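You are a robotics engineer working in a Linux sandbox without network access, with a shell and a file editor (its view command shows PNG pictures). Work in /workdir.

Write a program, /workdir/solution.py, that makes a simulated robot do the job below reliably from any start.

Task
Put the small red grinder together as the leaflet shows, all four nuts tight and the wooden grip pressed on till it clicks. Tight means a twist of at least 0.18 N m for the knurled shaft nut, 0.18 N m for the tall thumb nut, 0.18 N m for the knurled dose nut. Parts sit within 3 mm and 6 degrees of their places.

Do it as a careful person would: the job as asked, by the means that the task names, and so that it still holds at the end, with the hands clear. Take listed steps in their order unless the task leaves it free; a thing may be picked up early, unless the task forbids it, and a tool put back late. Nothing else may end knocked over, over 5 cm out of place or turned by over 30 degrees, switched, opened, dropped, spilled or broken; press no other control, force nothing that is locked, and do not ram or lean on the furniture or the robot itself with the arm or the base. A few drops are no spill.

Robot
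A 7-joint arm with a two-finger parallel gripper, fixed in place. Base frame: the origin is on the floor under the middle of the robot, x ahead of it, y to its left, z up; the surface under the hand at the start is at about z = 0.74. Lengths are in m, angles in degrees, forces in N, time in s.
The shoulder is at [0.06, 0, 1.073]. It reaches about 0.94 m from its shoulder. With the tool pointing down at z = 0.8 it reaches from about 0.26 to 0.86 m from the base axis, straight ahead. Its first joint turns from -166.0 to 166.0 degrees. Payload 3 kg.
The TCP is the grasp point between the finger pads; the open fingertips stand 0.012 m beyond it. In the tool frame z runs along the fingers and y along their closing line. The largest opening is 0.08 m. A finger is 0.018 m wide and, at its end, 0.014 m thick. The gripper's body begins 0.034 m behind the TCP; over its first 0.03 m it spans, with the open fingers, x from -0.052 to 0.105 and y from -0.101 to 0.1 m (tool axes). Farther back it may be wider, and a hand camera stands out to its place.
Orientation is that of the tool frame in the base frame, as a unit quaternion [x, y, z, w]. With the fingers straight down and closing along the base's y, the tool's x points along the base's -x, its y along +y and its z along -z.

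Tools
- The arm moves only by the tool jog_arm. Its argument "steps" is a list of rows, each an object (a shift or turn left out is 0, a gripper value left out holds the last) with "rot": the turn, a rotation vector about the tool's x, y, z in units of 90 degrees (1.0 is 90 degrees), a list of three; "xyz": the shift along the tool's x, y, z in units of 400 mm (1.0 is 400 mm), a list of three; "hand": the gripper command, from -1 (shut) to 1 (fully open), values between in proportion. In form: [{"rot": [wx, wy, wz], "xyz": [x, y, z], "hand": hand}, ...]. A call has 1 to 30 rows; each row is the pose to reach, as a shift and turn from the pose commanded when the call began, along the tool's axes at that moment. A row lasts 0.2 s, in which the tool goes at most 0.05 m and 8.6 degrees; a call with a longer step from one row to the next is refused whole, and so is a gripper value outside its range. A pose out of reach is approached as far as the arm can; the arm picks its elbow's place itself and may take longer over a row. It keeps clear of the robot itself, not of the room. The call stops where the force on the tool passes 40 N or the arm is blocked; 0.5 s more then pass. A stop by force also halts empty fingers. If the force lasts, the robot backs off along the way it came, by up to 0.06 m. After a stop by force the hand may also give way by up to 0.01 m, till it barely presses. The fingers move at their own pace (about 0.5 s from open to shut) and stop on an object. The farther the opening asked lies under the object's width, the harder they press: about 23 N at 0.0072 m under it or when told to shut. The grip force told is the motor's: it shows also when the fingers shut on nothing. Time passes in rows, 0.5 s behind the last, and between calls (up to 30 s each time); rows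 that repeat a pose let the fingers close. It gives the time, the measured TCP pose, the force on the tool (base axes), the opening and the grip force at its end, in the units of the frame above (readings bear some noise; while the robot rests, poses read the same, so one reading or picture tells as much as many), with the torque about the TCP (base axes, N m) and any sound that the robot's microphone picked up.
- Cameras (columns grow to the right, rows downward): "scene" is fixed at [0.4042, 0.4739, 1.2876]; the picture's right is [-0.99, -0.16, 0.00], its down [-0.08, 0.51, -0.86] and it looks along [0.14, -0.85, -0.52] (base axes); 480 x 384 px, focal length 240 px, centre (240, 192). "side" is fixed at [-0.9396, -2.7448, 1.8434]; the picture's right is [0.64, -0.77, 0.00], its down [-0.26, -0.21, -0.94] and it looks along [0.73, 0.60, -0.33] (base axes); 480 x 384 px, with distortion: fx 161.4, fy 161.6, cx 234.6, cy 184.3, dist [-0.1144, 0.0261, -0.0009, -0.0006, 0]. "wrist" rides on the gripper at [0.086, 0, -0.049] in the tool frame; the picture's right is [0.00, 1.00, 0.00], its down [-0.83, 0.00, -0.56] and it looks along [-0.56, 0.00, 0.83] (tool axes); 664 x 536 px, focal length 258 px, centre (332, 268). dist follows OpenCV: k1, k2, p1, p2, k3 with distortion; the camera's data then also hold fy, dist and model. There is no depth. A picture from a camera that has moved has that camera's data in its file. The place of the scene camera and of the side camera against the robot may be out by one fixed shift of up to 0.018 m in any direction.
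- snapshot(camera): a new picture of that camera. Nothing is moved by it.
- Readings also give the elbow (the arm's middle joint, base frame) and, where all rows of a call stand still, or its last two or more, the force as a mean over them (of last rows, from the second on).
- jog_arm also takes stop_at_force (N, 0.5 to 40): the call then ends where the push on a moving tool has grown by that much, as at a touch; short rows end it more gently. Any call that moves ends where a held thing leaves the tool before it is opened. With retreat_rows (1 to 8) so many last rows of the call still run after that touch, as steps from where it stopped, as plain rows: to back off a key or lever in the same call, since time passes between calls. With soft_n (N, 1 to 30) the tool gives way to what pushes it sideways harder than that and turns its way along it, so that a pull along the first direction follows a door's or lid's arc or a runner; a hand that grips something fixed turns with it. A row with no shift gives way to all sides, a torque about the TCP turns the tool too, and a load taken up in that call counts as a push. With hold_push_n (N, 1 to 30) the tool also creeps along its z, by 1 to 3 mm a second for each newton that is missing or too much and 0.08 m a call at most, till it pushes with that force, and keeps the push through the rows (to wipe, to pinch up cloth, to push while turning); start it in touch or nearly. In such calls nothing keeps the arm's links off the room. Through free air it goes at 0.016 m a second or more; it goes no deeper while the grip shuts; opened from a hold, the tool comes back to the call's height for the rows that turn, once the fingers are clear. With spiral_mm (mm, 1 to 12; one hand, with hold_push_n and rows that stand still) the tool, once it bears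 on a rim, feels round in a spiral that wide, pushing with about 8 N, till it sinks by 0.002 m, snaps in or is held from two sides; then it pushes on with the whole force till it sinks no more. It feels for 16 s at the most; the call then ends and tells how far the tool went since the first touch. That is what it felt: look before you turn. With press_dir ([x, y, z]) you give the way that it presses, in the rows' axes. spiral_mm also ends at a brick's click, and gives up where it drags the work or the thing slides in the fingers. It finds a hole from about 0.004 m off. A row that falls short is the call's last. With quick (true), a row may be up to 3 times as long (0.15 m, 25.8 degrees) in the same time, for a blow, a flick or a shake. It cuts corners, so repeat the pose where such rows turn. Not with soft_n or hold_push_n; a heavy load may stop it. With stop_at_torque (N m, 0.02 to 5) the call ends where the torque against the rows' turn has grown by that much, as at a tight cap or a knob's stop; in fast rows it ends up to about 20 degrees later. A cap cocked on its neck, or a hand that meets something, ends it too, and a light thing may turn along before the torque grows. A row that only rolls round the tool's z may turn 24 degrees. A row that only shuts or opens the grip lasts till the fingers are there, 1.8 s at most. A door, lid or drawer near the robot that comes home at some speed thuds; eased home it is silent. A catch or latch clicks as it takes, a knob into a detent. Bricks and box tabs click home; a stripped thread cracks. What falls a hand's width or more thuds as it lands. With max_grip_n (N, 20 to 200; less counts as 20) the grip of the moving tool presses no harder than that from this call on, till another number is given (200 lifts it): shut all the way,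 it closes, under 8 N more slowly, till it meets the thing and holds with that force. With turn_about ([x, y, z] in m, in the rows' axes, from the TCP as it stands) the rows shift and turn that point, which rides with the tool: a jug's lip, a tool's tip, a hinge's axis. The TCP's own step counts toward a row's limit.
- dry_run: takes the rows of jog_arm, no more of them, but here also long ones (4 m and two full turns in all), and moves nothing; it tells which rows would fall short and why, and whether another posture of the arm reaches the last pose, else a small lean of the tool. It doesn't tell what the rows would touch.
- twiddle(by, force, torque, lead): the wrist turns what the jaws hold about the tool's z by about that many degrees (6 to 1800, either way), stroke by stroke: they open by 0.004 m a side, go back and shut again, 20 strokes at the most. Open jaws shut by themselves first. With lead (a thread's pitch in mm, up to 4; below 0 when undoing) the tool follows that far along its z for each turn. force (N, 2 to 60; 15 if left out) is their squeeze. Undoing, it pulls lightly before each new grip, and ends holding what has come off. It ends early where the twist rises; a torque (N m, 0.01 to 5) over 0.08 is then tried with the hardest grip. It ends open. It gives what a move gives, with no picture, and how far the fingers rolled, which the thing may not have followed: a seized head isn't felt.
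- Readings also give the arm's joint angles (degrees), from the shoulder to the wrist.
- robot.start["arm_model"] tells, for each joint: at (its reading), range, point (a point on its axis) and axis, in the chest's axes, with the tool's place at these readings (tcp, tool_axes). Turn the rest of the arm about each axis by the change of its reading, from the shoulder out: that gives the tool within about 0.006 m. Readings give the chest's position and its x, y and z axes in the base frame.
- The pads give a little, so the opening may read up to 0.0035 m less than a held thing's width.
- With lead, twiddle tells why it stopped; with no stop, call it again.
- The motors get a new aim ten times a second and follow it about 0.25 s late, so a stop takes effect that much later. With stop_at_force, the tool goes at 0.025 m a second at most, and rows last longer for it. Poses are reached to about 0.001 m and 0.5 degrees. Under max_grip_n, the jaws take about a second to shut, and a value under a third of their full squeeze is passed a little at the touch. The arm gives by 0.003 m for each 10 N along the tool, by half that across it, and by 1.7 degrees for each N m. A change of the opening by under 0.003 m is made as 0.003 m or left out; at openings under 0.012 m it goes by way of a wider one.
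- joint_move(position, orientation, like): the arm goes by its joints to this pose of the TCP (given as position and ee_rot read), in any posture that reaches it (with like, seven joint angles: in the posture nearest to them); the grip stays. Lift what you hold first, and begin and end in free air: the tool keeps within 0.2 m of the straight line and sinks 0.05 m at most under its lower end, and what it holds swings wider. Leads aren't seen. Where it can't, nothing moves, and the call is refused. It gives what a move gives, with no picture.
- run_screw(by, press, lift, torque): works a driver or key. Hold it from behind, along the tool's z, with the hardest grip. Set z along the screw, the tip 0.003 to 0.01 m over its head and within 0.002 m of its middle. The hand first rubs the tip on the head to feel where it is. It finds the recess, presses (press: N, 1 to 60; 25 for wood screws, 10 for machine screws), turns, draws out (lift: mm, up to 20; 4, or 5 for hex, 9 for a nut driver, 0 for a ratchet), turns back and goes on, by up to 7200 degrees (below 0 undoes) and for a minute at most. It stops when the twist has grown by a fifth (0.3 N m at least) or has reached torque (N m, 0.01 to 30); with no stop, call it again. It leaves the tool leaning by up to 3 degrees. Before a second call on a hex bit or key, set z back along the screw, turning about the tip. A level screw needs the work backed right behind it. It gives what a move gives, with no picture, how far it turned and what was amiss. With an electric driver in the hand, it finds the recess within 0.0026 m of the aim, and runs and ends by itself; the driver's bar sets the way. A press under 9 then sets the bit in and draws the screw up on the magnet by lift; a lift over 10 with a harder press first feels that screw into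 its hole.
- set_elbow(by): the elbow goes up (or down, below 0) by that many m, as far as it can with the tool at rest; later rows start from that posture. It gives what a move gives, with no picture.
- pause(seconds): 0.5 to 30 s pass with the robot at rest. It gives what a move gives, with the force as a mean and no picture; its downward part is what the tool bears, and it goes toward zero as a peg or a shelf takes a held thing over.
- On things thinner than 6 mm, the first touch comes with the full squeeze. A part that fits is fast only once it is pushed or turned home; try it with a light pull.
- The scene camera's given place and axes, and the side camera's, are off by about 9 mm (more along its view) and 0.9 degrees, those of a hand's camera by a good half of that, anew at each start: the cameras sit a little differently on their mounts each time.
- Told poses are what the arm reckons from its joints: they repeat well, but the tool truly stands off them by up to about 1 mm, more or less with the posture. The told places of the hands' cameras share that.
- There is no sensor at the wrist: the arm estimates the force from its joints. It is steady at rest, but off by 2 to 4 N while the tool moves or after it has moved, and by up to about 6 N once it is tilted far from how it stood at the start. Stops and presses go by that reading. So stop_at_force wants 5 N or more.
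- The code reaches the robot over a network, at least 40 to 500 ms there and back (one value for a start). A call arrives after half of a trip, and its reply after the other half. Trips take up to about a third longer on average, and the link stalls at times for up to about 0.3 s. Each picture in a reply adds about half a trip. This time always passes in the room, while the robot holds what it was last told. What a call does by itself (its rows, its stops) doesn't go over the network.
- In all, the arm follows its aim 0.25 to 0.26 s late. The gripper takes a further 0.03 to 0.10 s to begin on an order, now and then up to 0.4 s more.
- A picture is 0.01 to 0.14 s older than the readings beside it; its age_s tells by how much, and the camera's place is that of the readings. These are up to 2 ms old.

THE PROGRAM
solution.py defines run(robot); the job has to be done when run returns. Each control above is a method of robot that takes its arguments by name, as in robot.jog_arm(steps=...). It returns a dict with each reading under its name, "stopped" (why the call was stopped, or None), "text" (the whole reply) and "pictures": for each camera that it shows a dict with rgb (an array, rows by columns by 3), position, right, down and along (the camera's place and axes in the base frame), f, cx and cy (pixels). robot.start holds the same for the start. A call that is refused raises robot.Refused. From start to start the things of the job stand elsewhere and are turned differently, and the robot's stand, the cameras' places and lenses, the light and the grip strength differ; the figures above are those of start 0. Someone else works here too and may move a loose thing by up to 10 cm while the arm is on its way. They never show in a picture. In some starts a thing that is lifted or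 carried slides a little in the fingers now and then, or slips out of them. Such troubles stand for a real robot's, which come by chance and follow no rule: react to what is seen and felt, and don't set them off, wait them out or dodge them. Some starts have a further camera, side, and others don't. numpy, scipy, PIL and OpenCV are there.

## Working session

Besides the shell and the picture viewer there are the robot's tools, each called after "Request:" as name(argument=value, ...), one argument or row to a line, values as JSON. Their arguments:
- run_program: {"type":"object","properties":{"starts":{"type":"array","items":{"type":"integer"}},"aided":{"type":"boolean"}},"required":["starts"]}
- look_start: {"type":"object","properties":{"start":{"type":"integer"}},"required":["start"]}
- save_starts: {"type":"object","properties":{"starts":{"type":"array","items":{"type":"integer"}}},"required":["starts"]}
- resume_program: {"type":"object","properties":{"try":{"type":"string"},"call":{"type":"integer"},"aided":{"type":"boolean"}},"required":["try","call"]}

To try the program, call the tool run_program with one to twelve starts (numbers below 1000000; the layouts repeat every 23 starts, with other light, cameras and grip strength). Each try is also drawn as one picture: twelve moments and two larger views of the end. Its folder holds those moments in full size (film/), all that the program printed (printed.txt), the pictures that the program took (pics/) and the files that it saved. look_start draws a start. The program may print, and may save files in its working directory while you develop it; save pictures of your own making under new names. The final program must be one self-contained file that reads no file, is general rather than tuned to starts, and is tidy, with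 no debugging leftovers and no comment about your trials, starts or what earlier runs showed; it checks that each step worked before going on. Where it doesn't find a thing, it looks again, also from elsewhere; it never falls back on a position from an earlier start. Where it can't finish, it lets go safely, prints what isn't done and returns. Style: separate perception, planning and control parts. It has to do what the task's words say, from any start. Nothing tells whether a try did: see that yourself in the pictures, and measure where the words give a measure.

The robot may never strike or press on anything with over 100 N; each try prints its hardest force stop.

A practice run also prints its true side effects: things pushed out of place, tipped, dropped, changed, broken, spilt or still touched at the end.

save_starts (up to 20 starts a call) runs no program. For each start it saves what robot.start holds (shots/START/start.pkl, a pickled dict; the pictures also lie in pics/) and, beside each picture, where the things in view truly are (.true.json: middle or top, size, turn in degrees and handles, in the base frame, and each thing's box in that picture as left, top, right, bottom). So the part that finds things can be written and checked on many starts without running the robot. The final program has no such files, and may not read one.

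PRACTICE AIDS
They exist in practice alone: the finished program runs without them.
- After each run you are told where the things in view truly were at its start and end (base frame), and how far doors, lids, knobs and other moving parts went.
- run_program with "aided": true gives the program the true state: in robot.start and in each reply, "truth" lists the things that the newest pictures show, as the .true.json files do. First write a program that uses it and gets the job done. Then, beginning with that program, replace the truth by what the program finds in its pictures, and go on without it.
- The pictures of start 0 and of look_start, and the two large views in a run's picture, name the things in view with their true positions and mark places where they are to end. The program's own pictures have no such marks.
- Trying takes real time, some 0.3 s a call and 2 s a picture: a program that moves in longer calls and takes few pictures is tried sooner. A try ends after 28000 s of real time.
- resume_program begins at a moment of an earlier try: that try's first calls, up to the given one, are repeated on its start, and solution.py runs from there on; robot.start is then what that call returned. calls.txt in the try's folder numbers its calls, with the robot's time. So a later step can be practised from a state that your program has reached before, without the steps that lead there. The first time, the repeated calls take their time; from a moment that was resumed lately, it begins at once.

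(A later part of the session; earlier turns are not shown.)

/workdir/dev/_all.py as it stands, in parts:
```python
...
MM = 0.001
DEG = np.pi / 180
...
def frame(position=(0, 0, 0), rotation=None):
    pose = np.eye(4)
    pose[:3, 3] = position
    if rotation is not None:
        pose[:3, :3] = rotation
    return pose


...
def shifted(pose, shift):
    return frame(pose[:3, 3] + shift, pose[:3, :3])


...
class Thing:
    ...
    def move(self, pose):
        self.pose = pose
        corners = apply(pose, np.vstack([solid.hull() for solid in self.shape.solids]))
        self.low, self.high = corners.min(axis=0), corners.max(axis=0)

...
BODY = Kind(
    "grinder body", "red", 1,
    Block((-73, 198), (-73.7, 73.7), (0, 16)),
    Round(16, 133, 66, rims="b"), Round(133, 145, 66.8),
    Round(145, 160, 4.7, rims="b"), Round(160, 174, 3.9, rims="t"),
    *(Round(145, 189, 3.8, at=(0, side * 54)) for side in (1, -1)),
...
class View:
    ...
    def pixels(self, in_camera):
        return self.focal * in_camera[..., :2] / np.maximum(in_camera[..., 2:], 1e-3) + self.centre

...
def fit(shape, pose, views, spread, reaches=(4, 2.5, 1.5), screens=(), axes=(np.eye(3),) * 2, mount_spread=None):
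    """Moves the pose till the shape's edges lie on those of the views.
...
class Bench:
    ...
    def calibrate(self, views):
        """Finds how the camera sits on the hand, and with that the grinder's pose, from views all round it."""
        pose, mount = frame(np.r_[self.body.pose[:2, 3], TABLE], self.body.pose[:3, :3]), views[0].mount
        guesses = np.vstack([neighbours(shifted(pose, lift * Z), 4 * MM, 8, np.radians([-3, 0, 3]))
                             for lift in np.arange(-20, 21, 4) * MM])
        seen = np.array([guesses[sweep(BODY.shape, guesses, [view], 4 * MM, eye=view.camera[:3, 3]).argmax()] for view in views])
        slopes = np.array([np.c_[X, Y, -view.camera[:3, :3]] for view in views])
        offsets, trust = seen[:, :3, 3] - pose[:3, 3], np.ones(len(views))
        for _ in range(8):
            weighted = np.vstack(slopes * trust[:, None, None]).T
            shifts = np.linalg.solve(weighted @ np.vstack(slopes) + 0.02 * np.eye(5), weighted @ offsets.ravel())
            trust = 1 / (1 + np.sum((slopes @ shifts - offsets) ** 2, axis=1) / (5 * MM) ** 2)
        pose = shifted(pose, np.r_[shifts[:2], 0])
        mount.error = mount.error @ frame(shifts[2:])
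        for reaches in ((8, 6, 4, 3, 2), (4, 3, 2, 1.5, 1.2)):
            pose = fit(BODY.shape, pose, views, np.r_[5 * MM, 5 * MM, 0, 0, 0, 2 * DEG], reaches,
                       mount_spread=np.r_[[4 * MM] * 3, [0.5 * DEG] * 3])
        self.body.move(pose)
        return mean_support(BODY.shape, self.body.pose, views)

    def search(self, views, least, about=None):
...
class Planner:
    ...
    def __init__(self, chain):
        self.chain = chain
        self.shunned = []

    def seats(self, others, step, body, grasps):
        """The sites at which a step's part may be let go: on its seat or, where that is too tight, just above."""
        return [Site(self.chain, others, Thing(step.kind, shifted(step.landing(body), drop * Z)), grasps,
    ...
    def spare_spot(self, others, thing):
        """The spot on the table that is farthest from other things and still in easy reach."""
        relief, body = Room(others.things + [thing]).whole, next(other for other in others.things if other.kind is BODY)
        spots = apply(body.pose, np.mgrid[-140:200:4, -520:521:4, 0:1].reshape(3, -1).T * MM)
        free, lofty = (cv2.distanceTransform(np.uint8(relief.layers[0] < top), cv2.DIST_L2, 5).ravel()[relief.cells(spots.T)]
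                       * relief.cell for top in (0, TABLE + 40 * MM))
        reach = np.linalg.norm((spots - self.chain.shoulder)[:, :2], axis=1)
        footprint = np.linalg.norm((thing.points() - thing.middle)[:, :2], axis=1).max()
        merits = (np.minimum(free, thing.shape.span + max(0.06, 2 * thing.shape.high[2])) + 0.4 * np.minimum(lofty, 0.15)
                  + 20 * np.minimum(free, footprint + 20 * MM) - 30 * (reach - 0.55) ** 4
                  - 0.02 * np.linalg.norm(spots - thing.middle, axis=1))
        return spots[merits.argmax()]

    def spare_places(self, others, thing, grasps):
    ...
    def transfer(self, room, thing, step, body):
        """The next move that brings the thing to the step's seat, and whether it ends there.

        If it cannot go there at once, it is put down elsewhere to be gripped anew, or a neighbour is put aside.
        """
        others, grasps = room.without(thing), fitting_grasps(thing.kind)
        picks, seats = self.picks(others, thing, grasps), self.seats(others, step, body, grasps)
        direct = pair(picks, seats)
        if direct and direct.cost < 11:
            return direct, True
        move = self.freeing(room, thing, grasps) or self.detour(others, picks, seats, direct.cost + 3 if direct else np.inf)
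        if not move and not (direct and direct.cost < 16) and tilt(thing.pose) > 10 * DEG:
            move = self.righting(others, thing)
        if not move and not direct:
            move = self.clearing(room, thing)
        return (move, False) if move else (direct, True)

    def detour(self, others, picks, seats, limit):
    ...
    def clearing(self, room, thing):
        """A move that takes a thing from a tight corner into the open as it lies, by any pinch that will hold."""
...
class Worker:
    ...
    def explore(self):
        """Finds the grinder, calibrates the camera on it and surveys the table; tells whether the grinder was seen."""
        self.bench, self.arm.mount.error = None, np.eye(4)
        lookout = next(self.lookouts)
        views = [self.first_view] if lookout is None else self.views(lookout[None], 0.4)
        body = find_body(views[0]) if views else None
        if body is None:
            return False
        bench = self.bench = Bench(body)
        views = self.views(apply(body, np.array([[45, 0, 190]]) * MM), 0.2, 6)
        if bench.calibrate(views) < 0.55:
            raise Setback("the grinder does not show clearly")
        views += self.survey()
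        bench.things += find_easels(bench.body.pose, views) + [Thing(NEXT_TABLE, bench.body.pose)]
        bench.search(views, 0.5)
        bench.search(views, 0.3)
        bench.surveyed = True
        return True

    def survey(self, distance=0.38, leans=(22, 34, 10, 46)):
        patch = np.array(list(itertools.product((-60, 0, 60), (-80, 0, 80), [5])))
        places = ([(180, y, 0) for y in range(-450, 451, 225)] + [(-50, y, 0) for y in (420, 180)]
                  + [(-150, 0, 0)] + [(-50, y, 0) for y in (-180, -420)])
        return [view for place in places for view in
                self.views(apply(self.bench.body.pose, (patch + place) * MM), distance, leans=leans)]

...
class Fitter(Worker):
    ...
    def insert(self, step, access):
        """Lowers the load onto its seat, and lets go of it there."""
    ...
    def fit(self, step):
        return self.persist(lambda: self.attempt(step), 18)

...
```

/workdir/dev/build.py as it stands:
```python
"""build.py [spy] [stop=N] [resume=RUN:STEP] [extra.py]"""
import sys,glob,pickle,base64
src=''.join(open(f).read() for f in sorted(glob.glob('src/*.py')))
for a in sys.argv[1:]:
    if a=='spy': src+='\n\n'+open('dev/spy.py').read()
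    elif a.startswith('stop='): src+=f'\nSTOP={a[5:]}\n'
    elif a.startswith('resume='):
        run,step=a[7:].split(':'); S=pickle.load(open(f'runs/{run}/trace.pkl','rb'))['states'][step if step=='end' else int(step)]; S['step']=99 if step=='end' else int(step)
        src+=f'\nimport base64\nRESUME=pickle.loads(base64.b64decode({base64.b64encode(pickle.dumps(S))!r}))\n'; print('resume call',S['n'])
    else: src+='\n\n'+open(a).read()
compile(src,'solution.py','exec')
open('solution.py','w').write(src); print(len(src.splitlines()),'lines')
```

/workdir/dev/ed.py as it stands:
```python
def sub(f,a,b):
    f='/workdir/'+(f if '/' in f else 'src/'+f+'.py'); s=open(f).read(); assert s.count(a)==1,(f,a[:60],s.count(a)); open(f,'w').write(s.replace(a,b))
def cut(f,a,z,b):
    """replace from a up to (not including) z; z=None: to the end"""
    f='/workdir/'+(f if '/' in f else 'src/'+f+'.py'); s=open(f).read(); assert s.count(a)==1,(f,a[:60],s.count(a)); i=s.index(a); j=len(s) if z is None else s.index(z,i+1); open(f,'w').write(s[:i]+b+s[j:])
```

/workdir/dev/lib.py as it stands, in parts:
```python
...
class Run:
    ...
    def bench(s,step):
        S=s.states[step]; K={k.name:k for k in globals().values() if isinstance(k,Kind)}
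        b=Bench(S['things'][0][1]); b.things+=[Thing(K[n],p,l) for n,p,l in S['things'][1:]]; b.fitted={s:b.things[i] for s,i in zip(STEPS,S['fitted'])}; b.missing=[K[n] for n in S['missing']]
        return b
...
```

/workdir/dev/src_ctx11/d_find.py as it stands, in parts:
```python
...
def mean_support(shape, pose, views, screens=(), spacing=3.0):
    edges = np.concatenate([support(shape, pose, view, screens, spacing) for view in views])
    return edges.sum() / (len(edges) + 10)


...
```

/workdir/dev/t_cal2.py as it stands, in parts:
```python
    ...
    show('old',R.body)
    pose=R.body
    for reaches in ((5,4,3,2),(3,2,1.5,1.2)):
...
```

```bash
cd /workdir && python3 - <<'E'
import sys; sys.path.insert(0,'dev')
from ed import *
sub('d_know','''        pose = shifted(pose, np.r_[shifts[:2], 0])
        mount.error = mount.error @ frame(shifts[2:])
        for reaches in ((8, 6, 4, 3, 2), (4, 3, 2, 1.5, 1.2)):
            pose = fit(BODY.shape, pose, views, np.r_[5 * MM, 5 * MM, 0, 0, 0, 2 * DEG], reaches,
                       mount_spread=np.r_[[4 * MM] * 3, [0.5 * DEG] * 3])
        self.body.move(pose)
        return mean_support(BODY.shape, self.body.pose, views)
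''','''        self.body.move(shifted(pose, np.r_[shifts[:2], 0]))
        mount.error = mount.error @ frame(shifts[2:])
        self.adjust(views, 8)
        return mean_support(BODY.shape, self.body.pose, views)

    def adjust(self, views, reach):
        """Refines the mount and the grinder's pose, which may be off by so many pixels. Views from afar fix their turns."""
        for reaches in (np.geomspace(reach, 2, 5), (4, 3, 2, 1.5, 1.2)):
            self.body.move(fit(BODY.shape, self.body.pose, views, np.r_[5 * MM, 5 * MM, 0, 0, 0, 2 * DEG], reaches,
                               mount_spread=np.r_[[4 * MM] * 3, [0.5 * DEG] * 3]))
''')
sub('h_hand','''        views += self.survey()
''','''        views += self.survey()
        bench.adjust(views, 5)
''')
E
sed -i 's/^    pose=R.body$/    b.adjust(views[:16],5); pose=b.body.pose/; /for reaches in/,+1d' dev/t_cal2.py; python3 dev/t_cal2.py 027_start106 027_start83 027_start167 026_start37 | grep new; cat src/d_find.py src/d_gone.py
```

```text
027_start106 new [567.7 455.7] -134.98 [ 3.  -2.4  3.4] [ 0.47 -0.75 -0.69] near 1.3 (n6) far 1.7 (n27)
027_start83 new [568.7 456.3] -135.01 [-2.8 -1.4  8.5] [ 0.23 -0.67 -0.59] near 0.4 (n1) far 0.8 (n28)
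027_start167 new [724.9  19.1] 179.94 [6.  0.7 7.1] [ 0.04  0.05 -0.08] near 0.5 (n1) far 1.1 (n22)
026_start37 new [569.2 456.6] -135.03 [-1.2  3.2  3.5] [-0.19 -0.87  0.39] near 0.6 (n5) far 0.6 (n27)


class Chart:
    """A level grid of cells, onto which pictures are laid flat."""

    def __init__(self, pose, low, high, cell):
        self.pose = pose @ frame((low[0], low[1], 0))
        self.cell = cell
        self.size = tuple(int((top - bottom) / cell) + 1 for bottom, top in zip(low, high))

    def place(self, column, row):
        return apply(self.pose, np.stack([column, row, 0 * row], axis=-1) * self.cell)

    def window(self, middle, reach):
        """The part of the chart about a point, and the slices of its cells."""
        middle = apply(inverse(self.pose), middle)[:2]
        low = np.clip((middle - reach) // self.cell, 0, np.array(self.size) - 8).astype(int)
        high = np.clip((middle + reach) // self.cell, low + 8, self.size).astype(int)
        return (Chart(self.pose, low * self.cell, (high - 0.5) * self.cell, self.cell),
                (slice(low[1], high[1]), slice(low[0], high[0])))

    def lay(self, view, image, height):
        """The image as it would lie on the plane at that height over the chart."""
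        placed = inverse(view.camera) @ shifted(self.pose, height * Z)
        plane = np.c_[placed[:3, :2] * self.cell, placed[:3, 3]]
        flat = cv2.warpPerspective(image, view.lens @ plane, self.size, flags=cv2.INTER_LINEAR | cv2.WARP_INVERSE_MAP)
        flat[plane[2, 0] * np.arange(self.size[0]) + plane[2, 1] * np.arange(self.size[1])[:, None] < -plane[2, 2]] = 0
        return flat

    def ring_score(self, view, radius, height):
        """For each cell, how much of a circle of that radius and height shows around it."""
        grain = grain_field(self.lay(view, view.tones, height)) * self.lay(view, view.clear, height)[..., None]
        reach = int(radius / self.cell) + 3
        rows, columns = np.mgrid[-reach:reach + 1, -reach:reach + 1]
        band = np.exp(-(np.hypot(rows, columns) - radius / self.cell) ** 2)
        kernel = band / band.sum() * np.exp(2j * np.arctan2(rows, columns))
        return sum(cv2.filter2D(layer, -1, np.float32(weights), borderType=cv2.BORDER_CONSTANT)
                   for layer, weights in zip(cv2.split(grain), (kernel.real, kernel.imag)))

    def peaks(self, score, count, apart):
        """The places of the best scores that lie so far apart and come near the very best."""
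        score, least = score.copy(), 0.35 * score.max()
        for _ in range(count):
            _, best, _, (column, row) = cv2.minMaxLoc(score)
            if best <= least:
                return
            cv2.circle(score, (column, row), int(apart / self.cell), -9, -1)
            yield self.place(column, row)


def support(shape, pose, view, screens=(), spacing=3.0):
    """How well the picture bears out each visible edge point of the shape, from -1 to 1."""
    _, pixels, normals = visible_outline(view, shape, pose, screens, spacing)
    return (sample(view.grain, pixels) * doubled(normals)).sum(axis=1)


def mean_support(shape, pose, views, screens=(), spacing=3.0):
    edges = np.concatenate([support(shape, pose, view, screens, spacing) for view in views])
    return edges.sum() / (len(edges) + 10)


def find_body(view):
    """The grinder's pose, if the view shows its round top and the doser beside it."""
    chart = Chart(frame(TABLE * Z), (-0.4, -0.9), (0.9, 0.9), 2 * MM)
    best, found = 0.4, None
    for place in chart.peaks(chart.ring_score(view, 66.8 * MM, 145 * MM), 4, 20 * MM):
        guesses = np.array([frame(place, turn(Z * yaw * DEG)) for yaw in range(0, 360, 3)])
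        scores = sweep(BODY.shape, guesses, [view], 6 * MM)
        pose = fit(BODY.shape, guesses[scores.argmax()], [view], np.r_[6 * MM, 6 * MM, 5 * MM, 0, 0, 3 * DEG],
                   (5, 4, 3, 2, 1.5))
        edges = support(BODY.shape, pose, view)
        if edges.sum() / (len(edges) + 60) > best:
            best, found = edges.sum() / (len(edges) + 60), pose
    return found


def find_easels(body, views):
    """The two easels behind the grinder: the leaflet's faces it, the other is seen from behind."""
    found = []
    for place, yaw in (((-200, 340, 0), 0), ((-420, -120, 0), 180)):
        pose = body @ frame(np.array(place) * MM, turn(Z * yaw * DEG))
        for shift, count, swing in ((9 * MM, 11, 2 * DEG), (3 * MM, 4, 0.5 * DEG)):
            guesses = neighbours(pose, shift, count, np.arange(-6, 7) * swing)
            pose = guesses[sweep(EASEL.shape, guesses, views, shift, [(BODY.shape, body)]).argmax()]
        found.append(Thing(EASEL, pose))
    return found


def neighbours(pose, step, count, yaws):
    """The pose shifted over a level grid and turned about the upright through its origin."""
    ticks = np.arange(-count, count + 1) * step
    poses = np.array([frame(pose[:3, 3], turn(Z * yaw) @ pose[:3, :3]) for yaw in yaws]).repeat(len(ticks) ** 2, axis=0)
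    poses[:, :2, 3] += np.tile(list(itertools.product(ticks, ticks)), (len(yaws), 1))
    return poses


def sweep(shape, poses, views, blur, screens=(), eye=10 * Z):
    """How well the views bear out the shape's outline, as it shows from the eye, at each of many like poses."""
    middle = poses[len(poses) // 2]
    points, ways = shape.outline(apply(inverse(middle), eye), max(shape.span / 8, 2.5 * MM))
    points, ways = np.float32(np.c_[points, np.ones(len(points))].T), np.float32(ways.T)
    scores = np.zeros(len(poses))
    for view in views:
        distance = np.linalg.norm(apply(middle, shape.middle) - view.camera[:3, 3])
        blurry = cv2.GaussianBlur(view.grain * view.uncovered(screens)[..., None], (0, 0),
                                  0.5 * blur * view.focal / distance)
        for some in batches(len(poses), 500):
            onto = np.float32(view.lens @ (inverse(view.camera) @ poses[some])[:, :3])
            u, v, depth = (onto @ points).transpose(1, 0, 2)
            du, dv, deeper = (onto[..., :3] @ ways).transpose(1, 0, 2)
            u, v = u / np.maximum(depth, 1e-3), v / np.maximum(depth, 1e-3)
            du, dv = du - u * deeper, dv - v * deeper
            grain = sample(blurry, np.dstack([u, v]))
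            match = (grain[..., 0] * (dv * dv - du * du) - grain[..., 1] * 2 * du * dv) / (du * du + dv * dv + 1e-9)
            scores[some] += (match * (depth > 0)).mean(axis=1)
    return scores


class Search:
    """Looks for things on a part of the table in a set of views."""

    def __init__(self, body, views, low=TOP_LOW, high=TOP_HIGH):
        self.body = body
        self.views = views
        self.chart = Chart(body, low, high, 1.6 * MM)

    def promise(self, kind, rest, known):
        """For each cell, how much it looks like the place of such a thing at that rest."""
        masks = [(thing.shape, thing.pose) for thing in known
                 if thing.kind.tint == kind.tint or thing.shape.high[2] > 40 * MM]
        height = apply(rest, kind.shape.middle)[2]
        first, second = np.zeros((2,) + self.chart.size[::-1], np.float32)
        for view in self.views:
            chart, cells = self.chart.window(view.camera[:3, 3] + 0.2 * view.camera[:3, 2], 0.27)
            tint = chart.lay(view, view.tint(kind.tint, self.body) * view.uncovered(masks), height) / np.float32(255)
            score = blurred(tint, 0.45 * kind.shape.span / chart.cell)
            rings = [chart.ring_score(view, radius, z) for radius, z in top_circles(kind, rest) if score.max() > 0.1]
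            if rings:
                score *= 0.15 + np.mean(rings, axis=0)
            second[cells] = np.maximum(second[cells], np.minimum(first[cells], score))
            first[cells] = np.maximum(first[cells], score)
        return first + second

    def best_views(self, shape, pose, screens, count=3, share=0.3):
        """The views that show the most of the shape, and from the nearest."""
        points = apply(pose, shape.skin(shape.span / 2))
        merits = []
        for view in self.views:
            seen = view.shows(view.project(points))
            seen[seen] = ~screened(points[seen], view.camera[:3, 3], screens)
            merits.append(seen.mean() ** 3 / max(np.linalg.norm(view.camera[:3, 3] - points.mean(axis=0)), 3 * shape.span) ** 2)
        return [self.views[index] for index in np.argsort(merits)[::-1][:count] if merits[index] > share * max(merits) > 0]

    def examine(self, kind, rest, place, known):
        """Fits the thing about a place; gives its score and pose."""
        shape = kind.shape
        screens = [(thing.shape, thing.pose) for thing in known if thing.shape.high[2] > 25 * MM]
        views = self.best_views(shape, frame(place) @ rest, screens)
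        if not views:
            return 0.0, None
        lying = abs(rest[2, 2]) < 0.7
        folds = 1 if lying else kind.folds
        step = max(shape.span / 14, 1.5 * MM) * (1.4 if lying else 1)
        yaws = np.arange(0, 360 / folds, 10 if lying else 6) * DEG if folds else [0]
        beneath = [thing.shape.solids[0].bounds()[1][2] for thing in known if thing.shape.high[2] < 25 * MM
                   and thing.shape.distance(apply(inverse(thing.pose), place + MM * Z)) < 6 * MM]
        guesses = np.vstack([neighbours(frame(place + lift * Z), step, 4, yaws) @ rest
                             for lift in [0] + [share * max(beneath) for share in (0.5, 1) if beneath]])
        pose = guesses[sweep(shape, guesses, views, step).argmax()]
        pose = settle(kind, pose, views, screens, step, (3, 2.5, 2, 1.5))
        if not kind.holds:
            pose = self.by_brackets(kind, pose, screens)
        if any(overlap(shape, pose, thing) > 0.4 for thing in known):
            return 0.0, None
        return likeness(kind, pose, views, self.body, screens), pose

    def by_brackets(self, kind, pose, screens):
        """A fixture's pose, slid and turned till its brackets match too; its long or round middle matches anyhow."""
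        views = self.best_views(kind.shape, pose, screens, 6, 0.1)
        for steps in ([(0, shift * MM, 0) for shift in range(-36, 37, 3)], [(0, 0, yaw * DEG) for yaw in range(-90, 90, 2)]) * 2:
            pose = max((pose @ frame((x, y, 0), turn(Z * yaw)) for x, y, yaw in steps),
                       key=lambda guess: sum(support(kind.shape, guess, view).sum() for view in views))
        return settle(kind, pose, views, screens, 2 * MM, (3, 2, 1.5))

    def find(self, kind, known):
        """The score and pose of the best match of that kind apart from the known things."""
        best = 0.0, None
        for rest in map(kind.resting, (0, 85, 180)[:1 + kind.rolls + (kind.rolls > kind.reversible)]):
            for place in self.chart.peaks(self.promise(kind, rest, known), 4, 0.7 * kind.shape.span):
                match = self.examine(kind, rest, place, known)
                best = max(best, match, key=lambda entry: entry[0])
                if match[0] > 0.7:
                    break
        return best


def settle(kind, pose, views, screens, doubt, reaches):
    """Fits a thing that is at rest: standing flat, lying, or leaning on something."""
    lying, leaning = abs(pose[2, 2]) < 0.7, abs(pose[2, 2]) < 0.999
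    slopes = (6, 5 * bool(kind.folds)) if lying else (3, 3) if leaning else (0.7, 0.7)
    spread = np.r_[doubt, doubt, (3 if kind.rolls or leaning else 0.7) * MM, np.radians([*slopes, 5 * bool(lying or kind.folds)])]
    return fit(kind.shape, pose, views, spread, reaches, screens, [turn(Z * (heading(pose[:3, 2]) + np.pi / 2))] * 2)


def best_spin(kind, pose, views, screens=()):
    """The pose turned about the thing's own axis to where its lugs, vanes or blades show best."""
    if kind not in SPINNERS:
        return pose
    marks = Shape(*(solid for solid in kind.shape.solids if isinstance(solid, Block)))
    spins = np.arange(-180, 180, 2.5 * kind.folds) / kind.folds
    poses = [pose @ frame(rotation=turn(Z * spin * DEG)) for spin in spins]
    scores = [mean_support(marks, spun, views, [(kind.shape, spun), *screens], 1.5) for spun in poses]
    return poses[np.argmax(scores + 0.06 * (spins == 0))]


def facing(pose, views, screens):
    """The housing's pose, turned by half a turn if the red arrow on its shoulder shows that it faces the other way."""
    votes = 0.0
    for view, side in itertools.product(views, (1, -1)):
        points = apply(pose, side * 31 * MM * level(np.radians([0, 22, -22])).T + 34.3 * MM * Z)
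        pixels = view.project(points)
        if view.shows(pixels).all() and not screened(points, view.camera[:3, 3], [(HOUSING.shape, pose), *screens]).any():
            redness = np.log(sample(view.rgb, pixels) + 8.0) @ [1, -1, 0]
            votes += side * (redness[0] - redness[1:].max() - 0.19)
    return pose @ frame(rotation=turn(Z * np.pi * (votes < -0.1)))


def blurred(image, width):
    shrink = max(1, int(width / 4))
    small = cv2.resize(image, None, fx=1 / shrink, fy=1 / shrink, interpolation=cv2.INTER_AREA)
    return cv2.resize(cv2.GaussianBlur(small, (0, 0), width / shrink, borderType=cv2.BORDER_CONSTANT), image.shape[::-1])


def top_circles(kind, rest):
    """The radii and heights of the level circles that show from above at that rest."""
    if abs(rest[2, 2]) < 0.9:
        return []
    end = int(rest[2, 2] > 0)
    circles = [(radii[end], solid.z[end]) for solid in kind.shape.solids
               if isinstance(solid, Round) and not solid.at.any() and "bt"[end] in solid.rims
               for radii in (solid.radius, solid.bore) if radii[end] > 0]
    return [(radius, apply(rest, z * Z)[2]) for radius, z in circles]


def overlap(shape, pose, thing):
    """The share of the shape's surface that lies within the thing or on its surface."""
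    if np.linalg.norm(apply(pose, shape.middle) - thing.middle) > shape.span + thing.shape.span:
        return 0.0
    return np.mean(thing.shape.distance(apply(inverse(thing.pose) @ pose, shape.skin(shape.span / 5))) < 0.7 * MM)


def likeness(kind, pose, views, body, screens=()):
    """How well edges, colour and texture in the views bear out such a thing at that pose; about 1 at best."""
    edges, inside, outside, texture = [], [], [], []
    for view in views:
        edges.append(support(kind.shape, pose, view, screens))
        tint = view.tint(kind.tint, body) / np.float32(255)
        silhouette = view.paint(np.zeros_like(view.clear), kind.shape, pose)
        free = view.uncovered(screens) > 0
        inside.append(tint[(silhouette > 0) & free])
        outside.append(tint[(cv2.dilate(silhouette, np.ones((7, 7))) > silhouette) & free])
        lines = np.zeros_like(silhouette)
        lines[tuple(np.round(visible_outline(view, kind.shape, pose, (), 1.0)[1]).astype(int).T[::-1])] = 1
        texture.append(np.linalg.norm(view.grain[(silhouette > cv2.dilate(lines, np.ones((3, 3)))) & free], axis=1))
    edge, inside, outside, texture = (np.concatenate(values).sum() / (len(np.concatenate(values)) + 5)
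                                      for values in (edges, inside, outside, texture))
    score = edge * (1 + 0.5 * (inside - outside)) * min(1.0, inside / 0.45)
    return score * np.interp(texture, *kind.textures[int(pose[2, 2] < 0)])

def directions(step):
    """Slopes and headings of directions that lie about a step apart all over the sphere."""
    return [(slope, azimuth) for slope in np.linspace(0, np.pi, round(np.pi / step) + 1) for azimuth in
            np.linspace(0, 2 * np.pi, max(1, round(2 * np.pi * np.sin(slope) / step)), endpoint=False)]


@functools.lru_cache(maxsize=None)
def aspects(kind):
    """Rotations for all the ways in which a thing can lie; sides to see it from, and its outline from each."""
    spins = np.arange(0, 360 / kind.folds, 30 if kind.folds < 6 else 20) * DEG if kind.folds else [0]
    rotations = np.array([turn(Z * azimuth) @ turn(Y * slope) @ turn(Z * spin)
                          for slope, azimuth in directions(15 * DEG) for spin in spins])
    sides = np.array([np.sin(slope) * level(azimuth) + np.cos(slope) * Z for slope, azimuth in directions(12 * DEG)])
    shape, outlines = kind.shape, []
    for side in sides:
        points, ways = shape.outline(shape.middle + 0.25 * side, shape.span / 16)
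        outlines.append(np.array([points - shape.middle, ways])[:, np.linspace(0, len(points) - 1, 64).astype(int)])
    return rotations, sides, np.array(outlines)


class Rummage(Search):
    """Looks for a thing that has fallen, and may lie any way up and on or against anything."""

    def __init__(self, body, views, kind, known):
        super().__init__(body, views)
        self.kind = kind
        self.known = [thing for thing in known if thing.kind is not NEXT_TABLE]
        self.screens = [(thing.shape, thing.pose) for thing in self.known
                        if thing.shape.high[2] > 25 * MM and thing.kind is not GLASS]

    def unexplained(self, view):
        """The picture's edges, less those of the known things."""
        explained = 1 - view.uncovered([(thing.shape, thing.pose) for thing in self.known if thing.loose or thing.kind is EASEL])
        for thing in self.known:
            others = [screen for screen in self.screens if screen[1] is not thing.pose]
            explained[tuple(np.round(visible_outline(view, thing.shape, thing.pose, others, 1.5)[1]).astype(int).T[::-1])] = 1
        return np.linalg.norm(view.grain, axis=2) * (1 - cv2.dilate(explained, np.ones((5, 5))))

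    def tinted(self, view):
        """How well each pixel or a neighbour has its colour, from 0 to 1."""
        return cv2.dilate(view.tint(self.kind.tint, self.body), np.ones((5, 5))) * view.clear / np.float32(255)

    def perches(self):
        """Points at which its middle may be: a little over the table or over a known thing."""
        span = self.kind.shape.span
        step = max(span / 5, 5 * MM)
        cells = np.mgrid[TOP_LOW[0]:TOP_HIGH[0]:step, TOP_LOW[1]:TOP_HIGH[1]:step, 0:1].reshape(3, -1).T
        floors = np.vstack([apply(self.body, cells)] + [apply(thing.pose, thing.shape.skin(step))
                                                        for thing in self.known if thing.kind is not EASEL])
        points = np.vstack([floors + share * span * Z for share in (0.3, 0.7)])
        points = points[np.unique(np.round(points / step), axis=0, return_index=True)[1]]
        return points[BODY.shape.distance(apply(inverse(self.body), points)) > 2 * MM]

    def traces(self, count):
        """The places about which the views show the most of its colour and of unexplained edges."""
        points, span = self.perches(), self.kind.shape.span
        alike = [(thing.shape, thing.pose) for thing in self.known if thing.kind.tint == self.kind.tint]
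        sums, weights = np.zeros((2, len(points)))
        for view in self.views:
            bare = view.uncovered(alike) * np.float32(0.15 * (self.kind.tint != "steel"))
            signs = (np.maximum(0, self.unexplained(view) - 0.3) + bare) * self.tinted(view)
            summed = cv2.integral(signs * view.over_table(self.body))
            pixels, size = view.project(points), span * view.focal / np.linalg.norm(points - view.camera[:3, 3], axis=1)
            seen = view.shows(pixels)
            seen[seen] = ~screened(points[seen], view.camera[:3, 3], self.screens)
            for share in (0.45, 0.85):
                (left, top), (right, bottom) = (np.clip(pixels[seen] + 1 + side * share * size[seen, None], 0,
                                                        view.clear.shape[::-1]).astype(int).T for side in (-1, 1))
                inside = summed[bottom, right] - summed[bottom, left] - summed[top, right] + summed[top, left]
                sums[seen] += np.sqrt(np.maximum(inside, 0)) / share / span
            weights[seen] += size[seen] / span
        scores, places = sums / (weights + 800), []
        for _ in range(count):
            places.append(points[scores.argmax()])
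            scores[np.linalg.norm(points - places[-1], axis=1) < max(span, 20 * MM)] = 0
        return places

    def guesses(self, middle, step, views, count):
        """Poses within three steps of a place that the views bear out, the best first, no two alike."""
        shape, (rotations, sides, outlines) = self.kind.shape, aspects(self.kind)
        grid = np.array(list(itertools.product(range(-3, 4), repeat=3)))
        places = middle + step * grid[np.linalg.norm(grid, axis=1) < 3.5]
        scores = np.zeros((len(places), len(rotations)))
        for view in views:
            eye = view.camera[:3, 3] - middle
            points, ways = outlines[(eye @ rotations @ sides.T).argmax(axis=1)].swapaxes(0, 1) @ rotations.swapaxes(1, 2)
            pixels = view.project(middle + points)
            along = np.float32(doubled(unit(view.project(middle + points + 1e-4 * ways) - pixels)))
            along -= 0.7 * along.mean(axis=1, keepdims=True)
            hidden = screened(middle + points[:, ::4].reshape(-1, 3), view.camera[:3, 3], self.screens)
            along *= ~hidden.reshape(len(points), -1, 1).repeat(4, axis=1)
            grain = cv2.GaussianBlur(view.grain * self.tinted(view)[..., None], (0, 0),
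                                     0.5 * step * view.focal / np.linalg.norm(eye))
            for row, shift in zip(scores, view.project(places) - view.project(middle)):
                row -= np.einsum("ijk,ijk->i", sample(grain, np.float32(pixels + shift)), along)
        depths = (rotations[:, 2] @ (shape.skin(shape.span / 5) - shape.middle).T).min(axis=1)
        scores[places[:, 2:] + depths < TABLE - step - 0.1 * shape.span] = -np.inf
        for _ in range(count):
            place, best = np.unravel_index(scores.argmax(), scores.shape)
            yield frame(places[place] - rotations[best] @ shape.middle, rotations[best])
            scores[:, rotations[:, :, 2] @ rotations[best, :, 2] > 0.9] = -np.inf

    def refine(self, pose, views):
        """Fits a rough pose; gives the pose, its score and how much of the views' edges it explains."""
        kind, shape = self.kind, self.kind.shape
        spread = np.r_[[shape.span / 8] * 3, 8 * DEG, 8 * DEG, 8 * DEG * bool(kind.folds)]
        pose = fit(shape, pose, views, spread, (7, 5, 4, 3, 2), self.screens, (np.eye(3), pose[:3, :3]))
        if kind.folds:
            pose = max((pose @ frame(rotation=turn(Z * spin * DEG)) for spin in range(0, 360 // kind.folds, 6)),
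                       key=lambda spun: mean_support(shape, spun, views))
        pose = fit(shape, pose, views, spread, (4, 3, 2, 1.5), self.screens, (np.eye(3), pose[:3, :3]))
        score = likeness(kind, pose, views, self.body, self.screens) * self.poise(pose)
        return pose, score, sum(support(shape, pose, view, self.screens).sum() for view in views)

    def poise(self, pose):
        """How well the table and the known things would bear it at that pose: 0 if it floats or reaches into them."""
        points = apply(pose, self.kind.shape.skin(2 * MM))
        gaps = np.min([points[:, 2] - TABLE] + [thing.shape.distance(apply(inverse(thing.pose), points))
                                                for thing in self.known], axis=0)
        sunk = points[:, 2].min() < TABLE - 5 * MM or np.mean(gaps < -2 * MM) > 0.08 or np.mean(gaps < 0.7 * MM) > 0.5
        overboard = (np.abs(apply(inverse(self.body) @ pose, self.kind.centre)[:2]) > TOP_HIGH).any()
        if sunk or overboard or gaps.min() > 4 * MM:
            return 0.0
        feet = cv2.convexHull(np.float32(points[gaps < max(0.0, gaps.min()) + 2.5 * MM, :2] / MM))
        inside = cv2.pointPolygonTest(feet, tuple(apply(pose, self.kind.centre)[:2] / MM), True)
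        return float(np.interp(inside, (-8, -2), (0.65, 1)))

    def match(self, place):
        """The score and pose of the best match about a place."""
        shape, found = self.kind.shape, []
        for step in np.maximum(shape.span / np.array([6, 12]), 2 * MM):
            views = self.best_views(shape, frame(place - shape.middle), self.screens)
            if not views:
                return 0.0, None
            guesses = list(self.guesses(place, step, views, 3))
            found += [self.refine(pose, views) for pose in guesses]
            pose, score, _ = max(found, key=lambda entry: entry[1] * entry[2])
            place = apply(pose if score > 0.4 else guesses[0], shape.middle)
        return score, pose

    def suspects(self):
        """The few best matches that lie apart, the best first."""
        found = []
        for score, pose in sorted(map(self.match, self.traces(7)), key=lambda entry: -entry[0]):
            thing = Thing(self.kind, pose, loose=True) if score > 0.17 else None
            if thing and all(np.linalg.norm(thing.middle - other.middle) > 15 * MM for other in found):
                found.append(thing)
        return found[:3]
```

```bash
cd /workdir && python3 - <<'E'
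import sys; sys.path.insert(0,'dev')
from ed import *
sub('f_plan','''        self.shunned = []

''','''        self.shunned = []
        self.barred = []

''')
sub('f_plan','''        """The spot on the table that is farthest from other things and still in easy reach."""''','''        """The spot on the table that is farthest from other things and still in easy reach, unless it is of no use."""''')
sub('f_plan','''        return spots[merits.argmax()]
''','''        for kind, spot in self.barred:
            merits -= 0.1 * (kind is thing.kind) * (np.linalg.norm(spots - spot, axis=1) < 0.12)
        return spots[merits.argmax()]
''')
sub('f_plan','''            move = self.clearing(room, thing)
        return (move''','''            move = self.clearing(room, thing)
            self.barred += [] if move else [(thing.kind, self.spare_spot(others, thing))]
        return (move''')
E
python3 dev/build.py spy; cp -r src dev/src_ctx12; df -h /workdir | tail -1
```

```text
2910 lines
/dev/vda        252G  2.3G   79G   3% /
```

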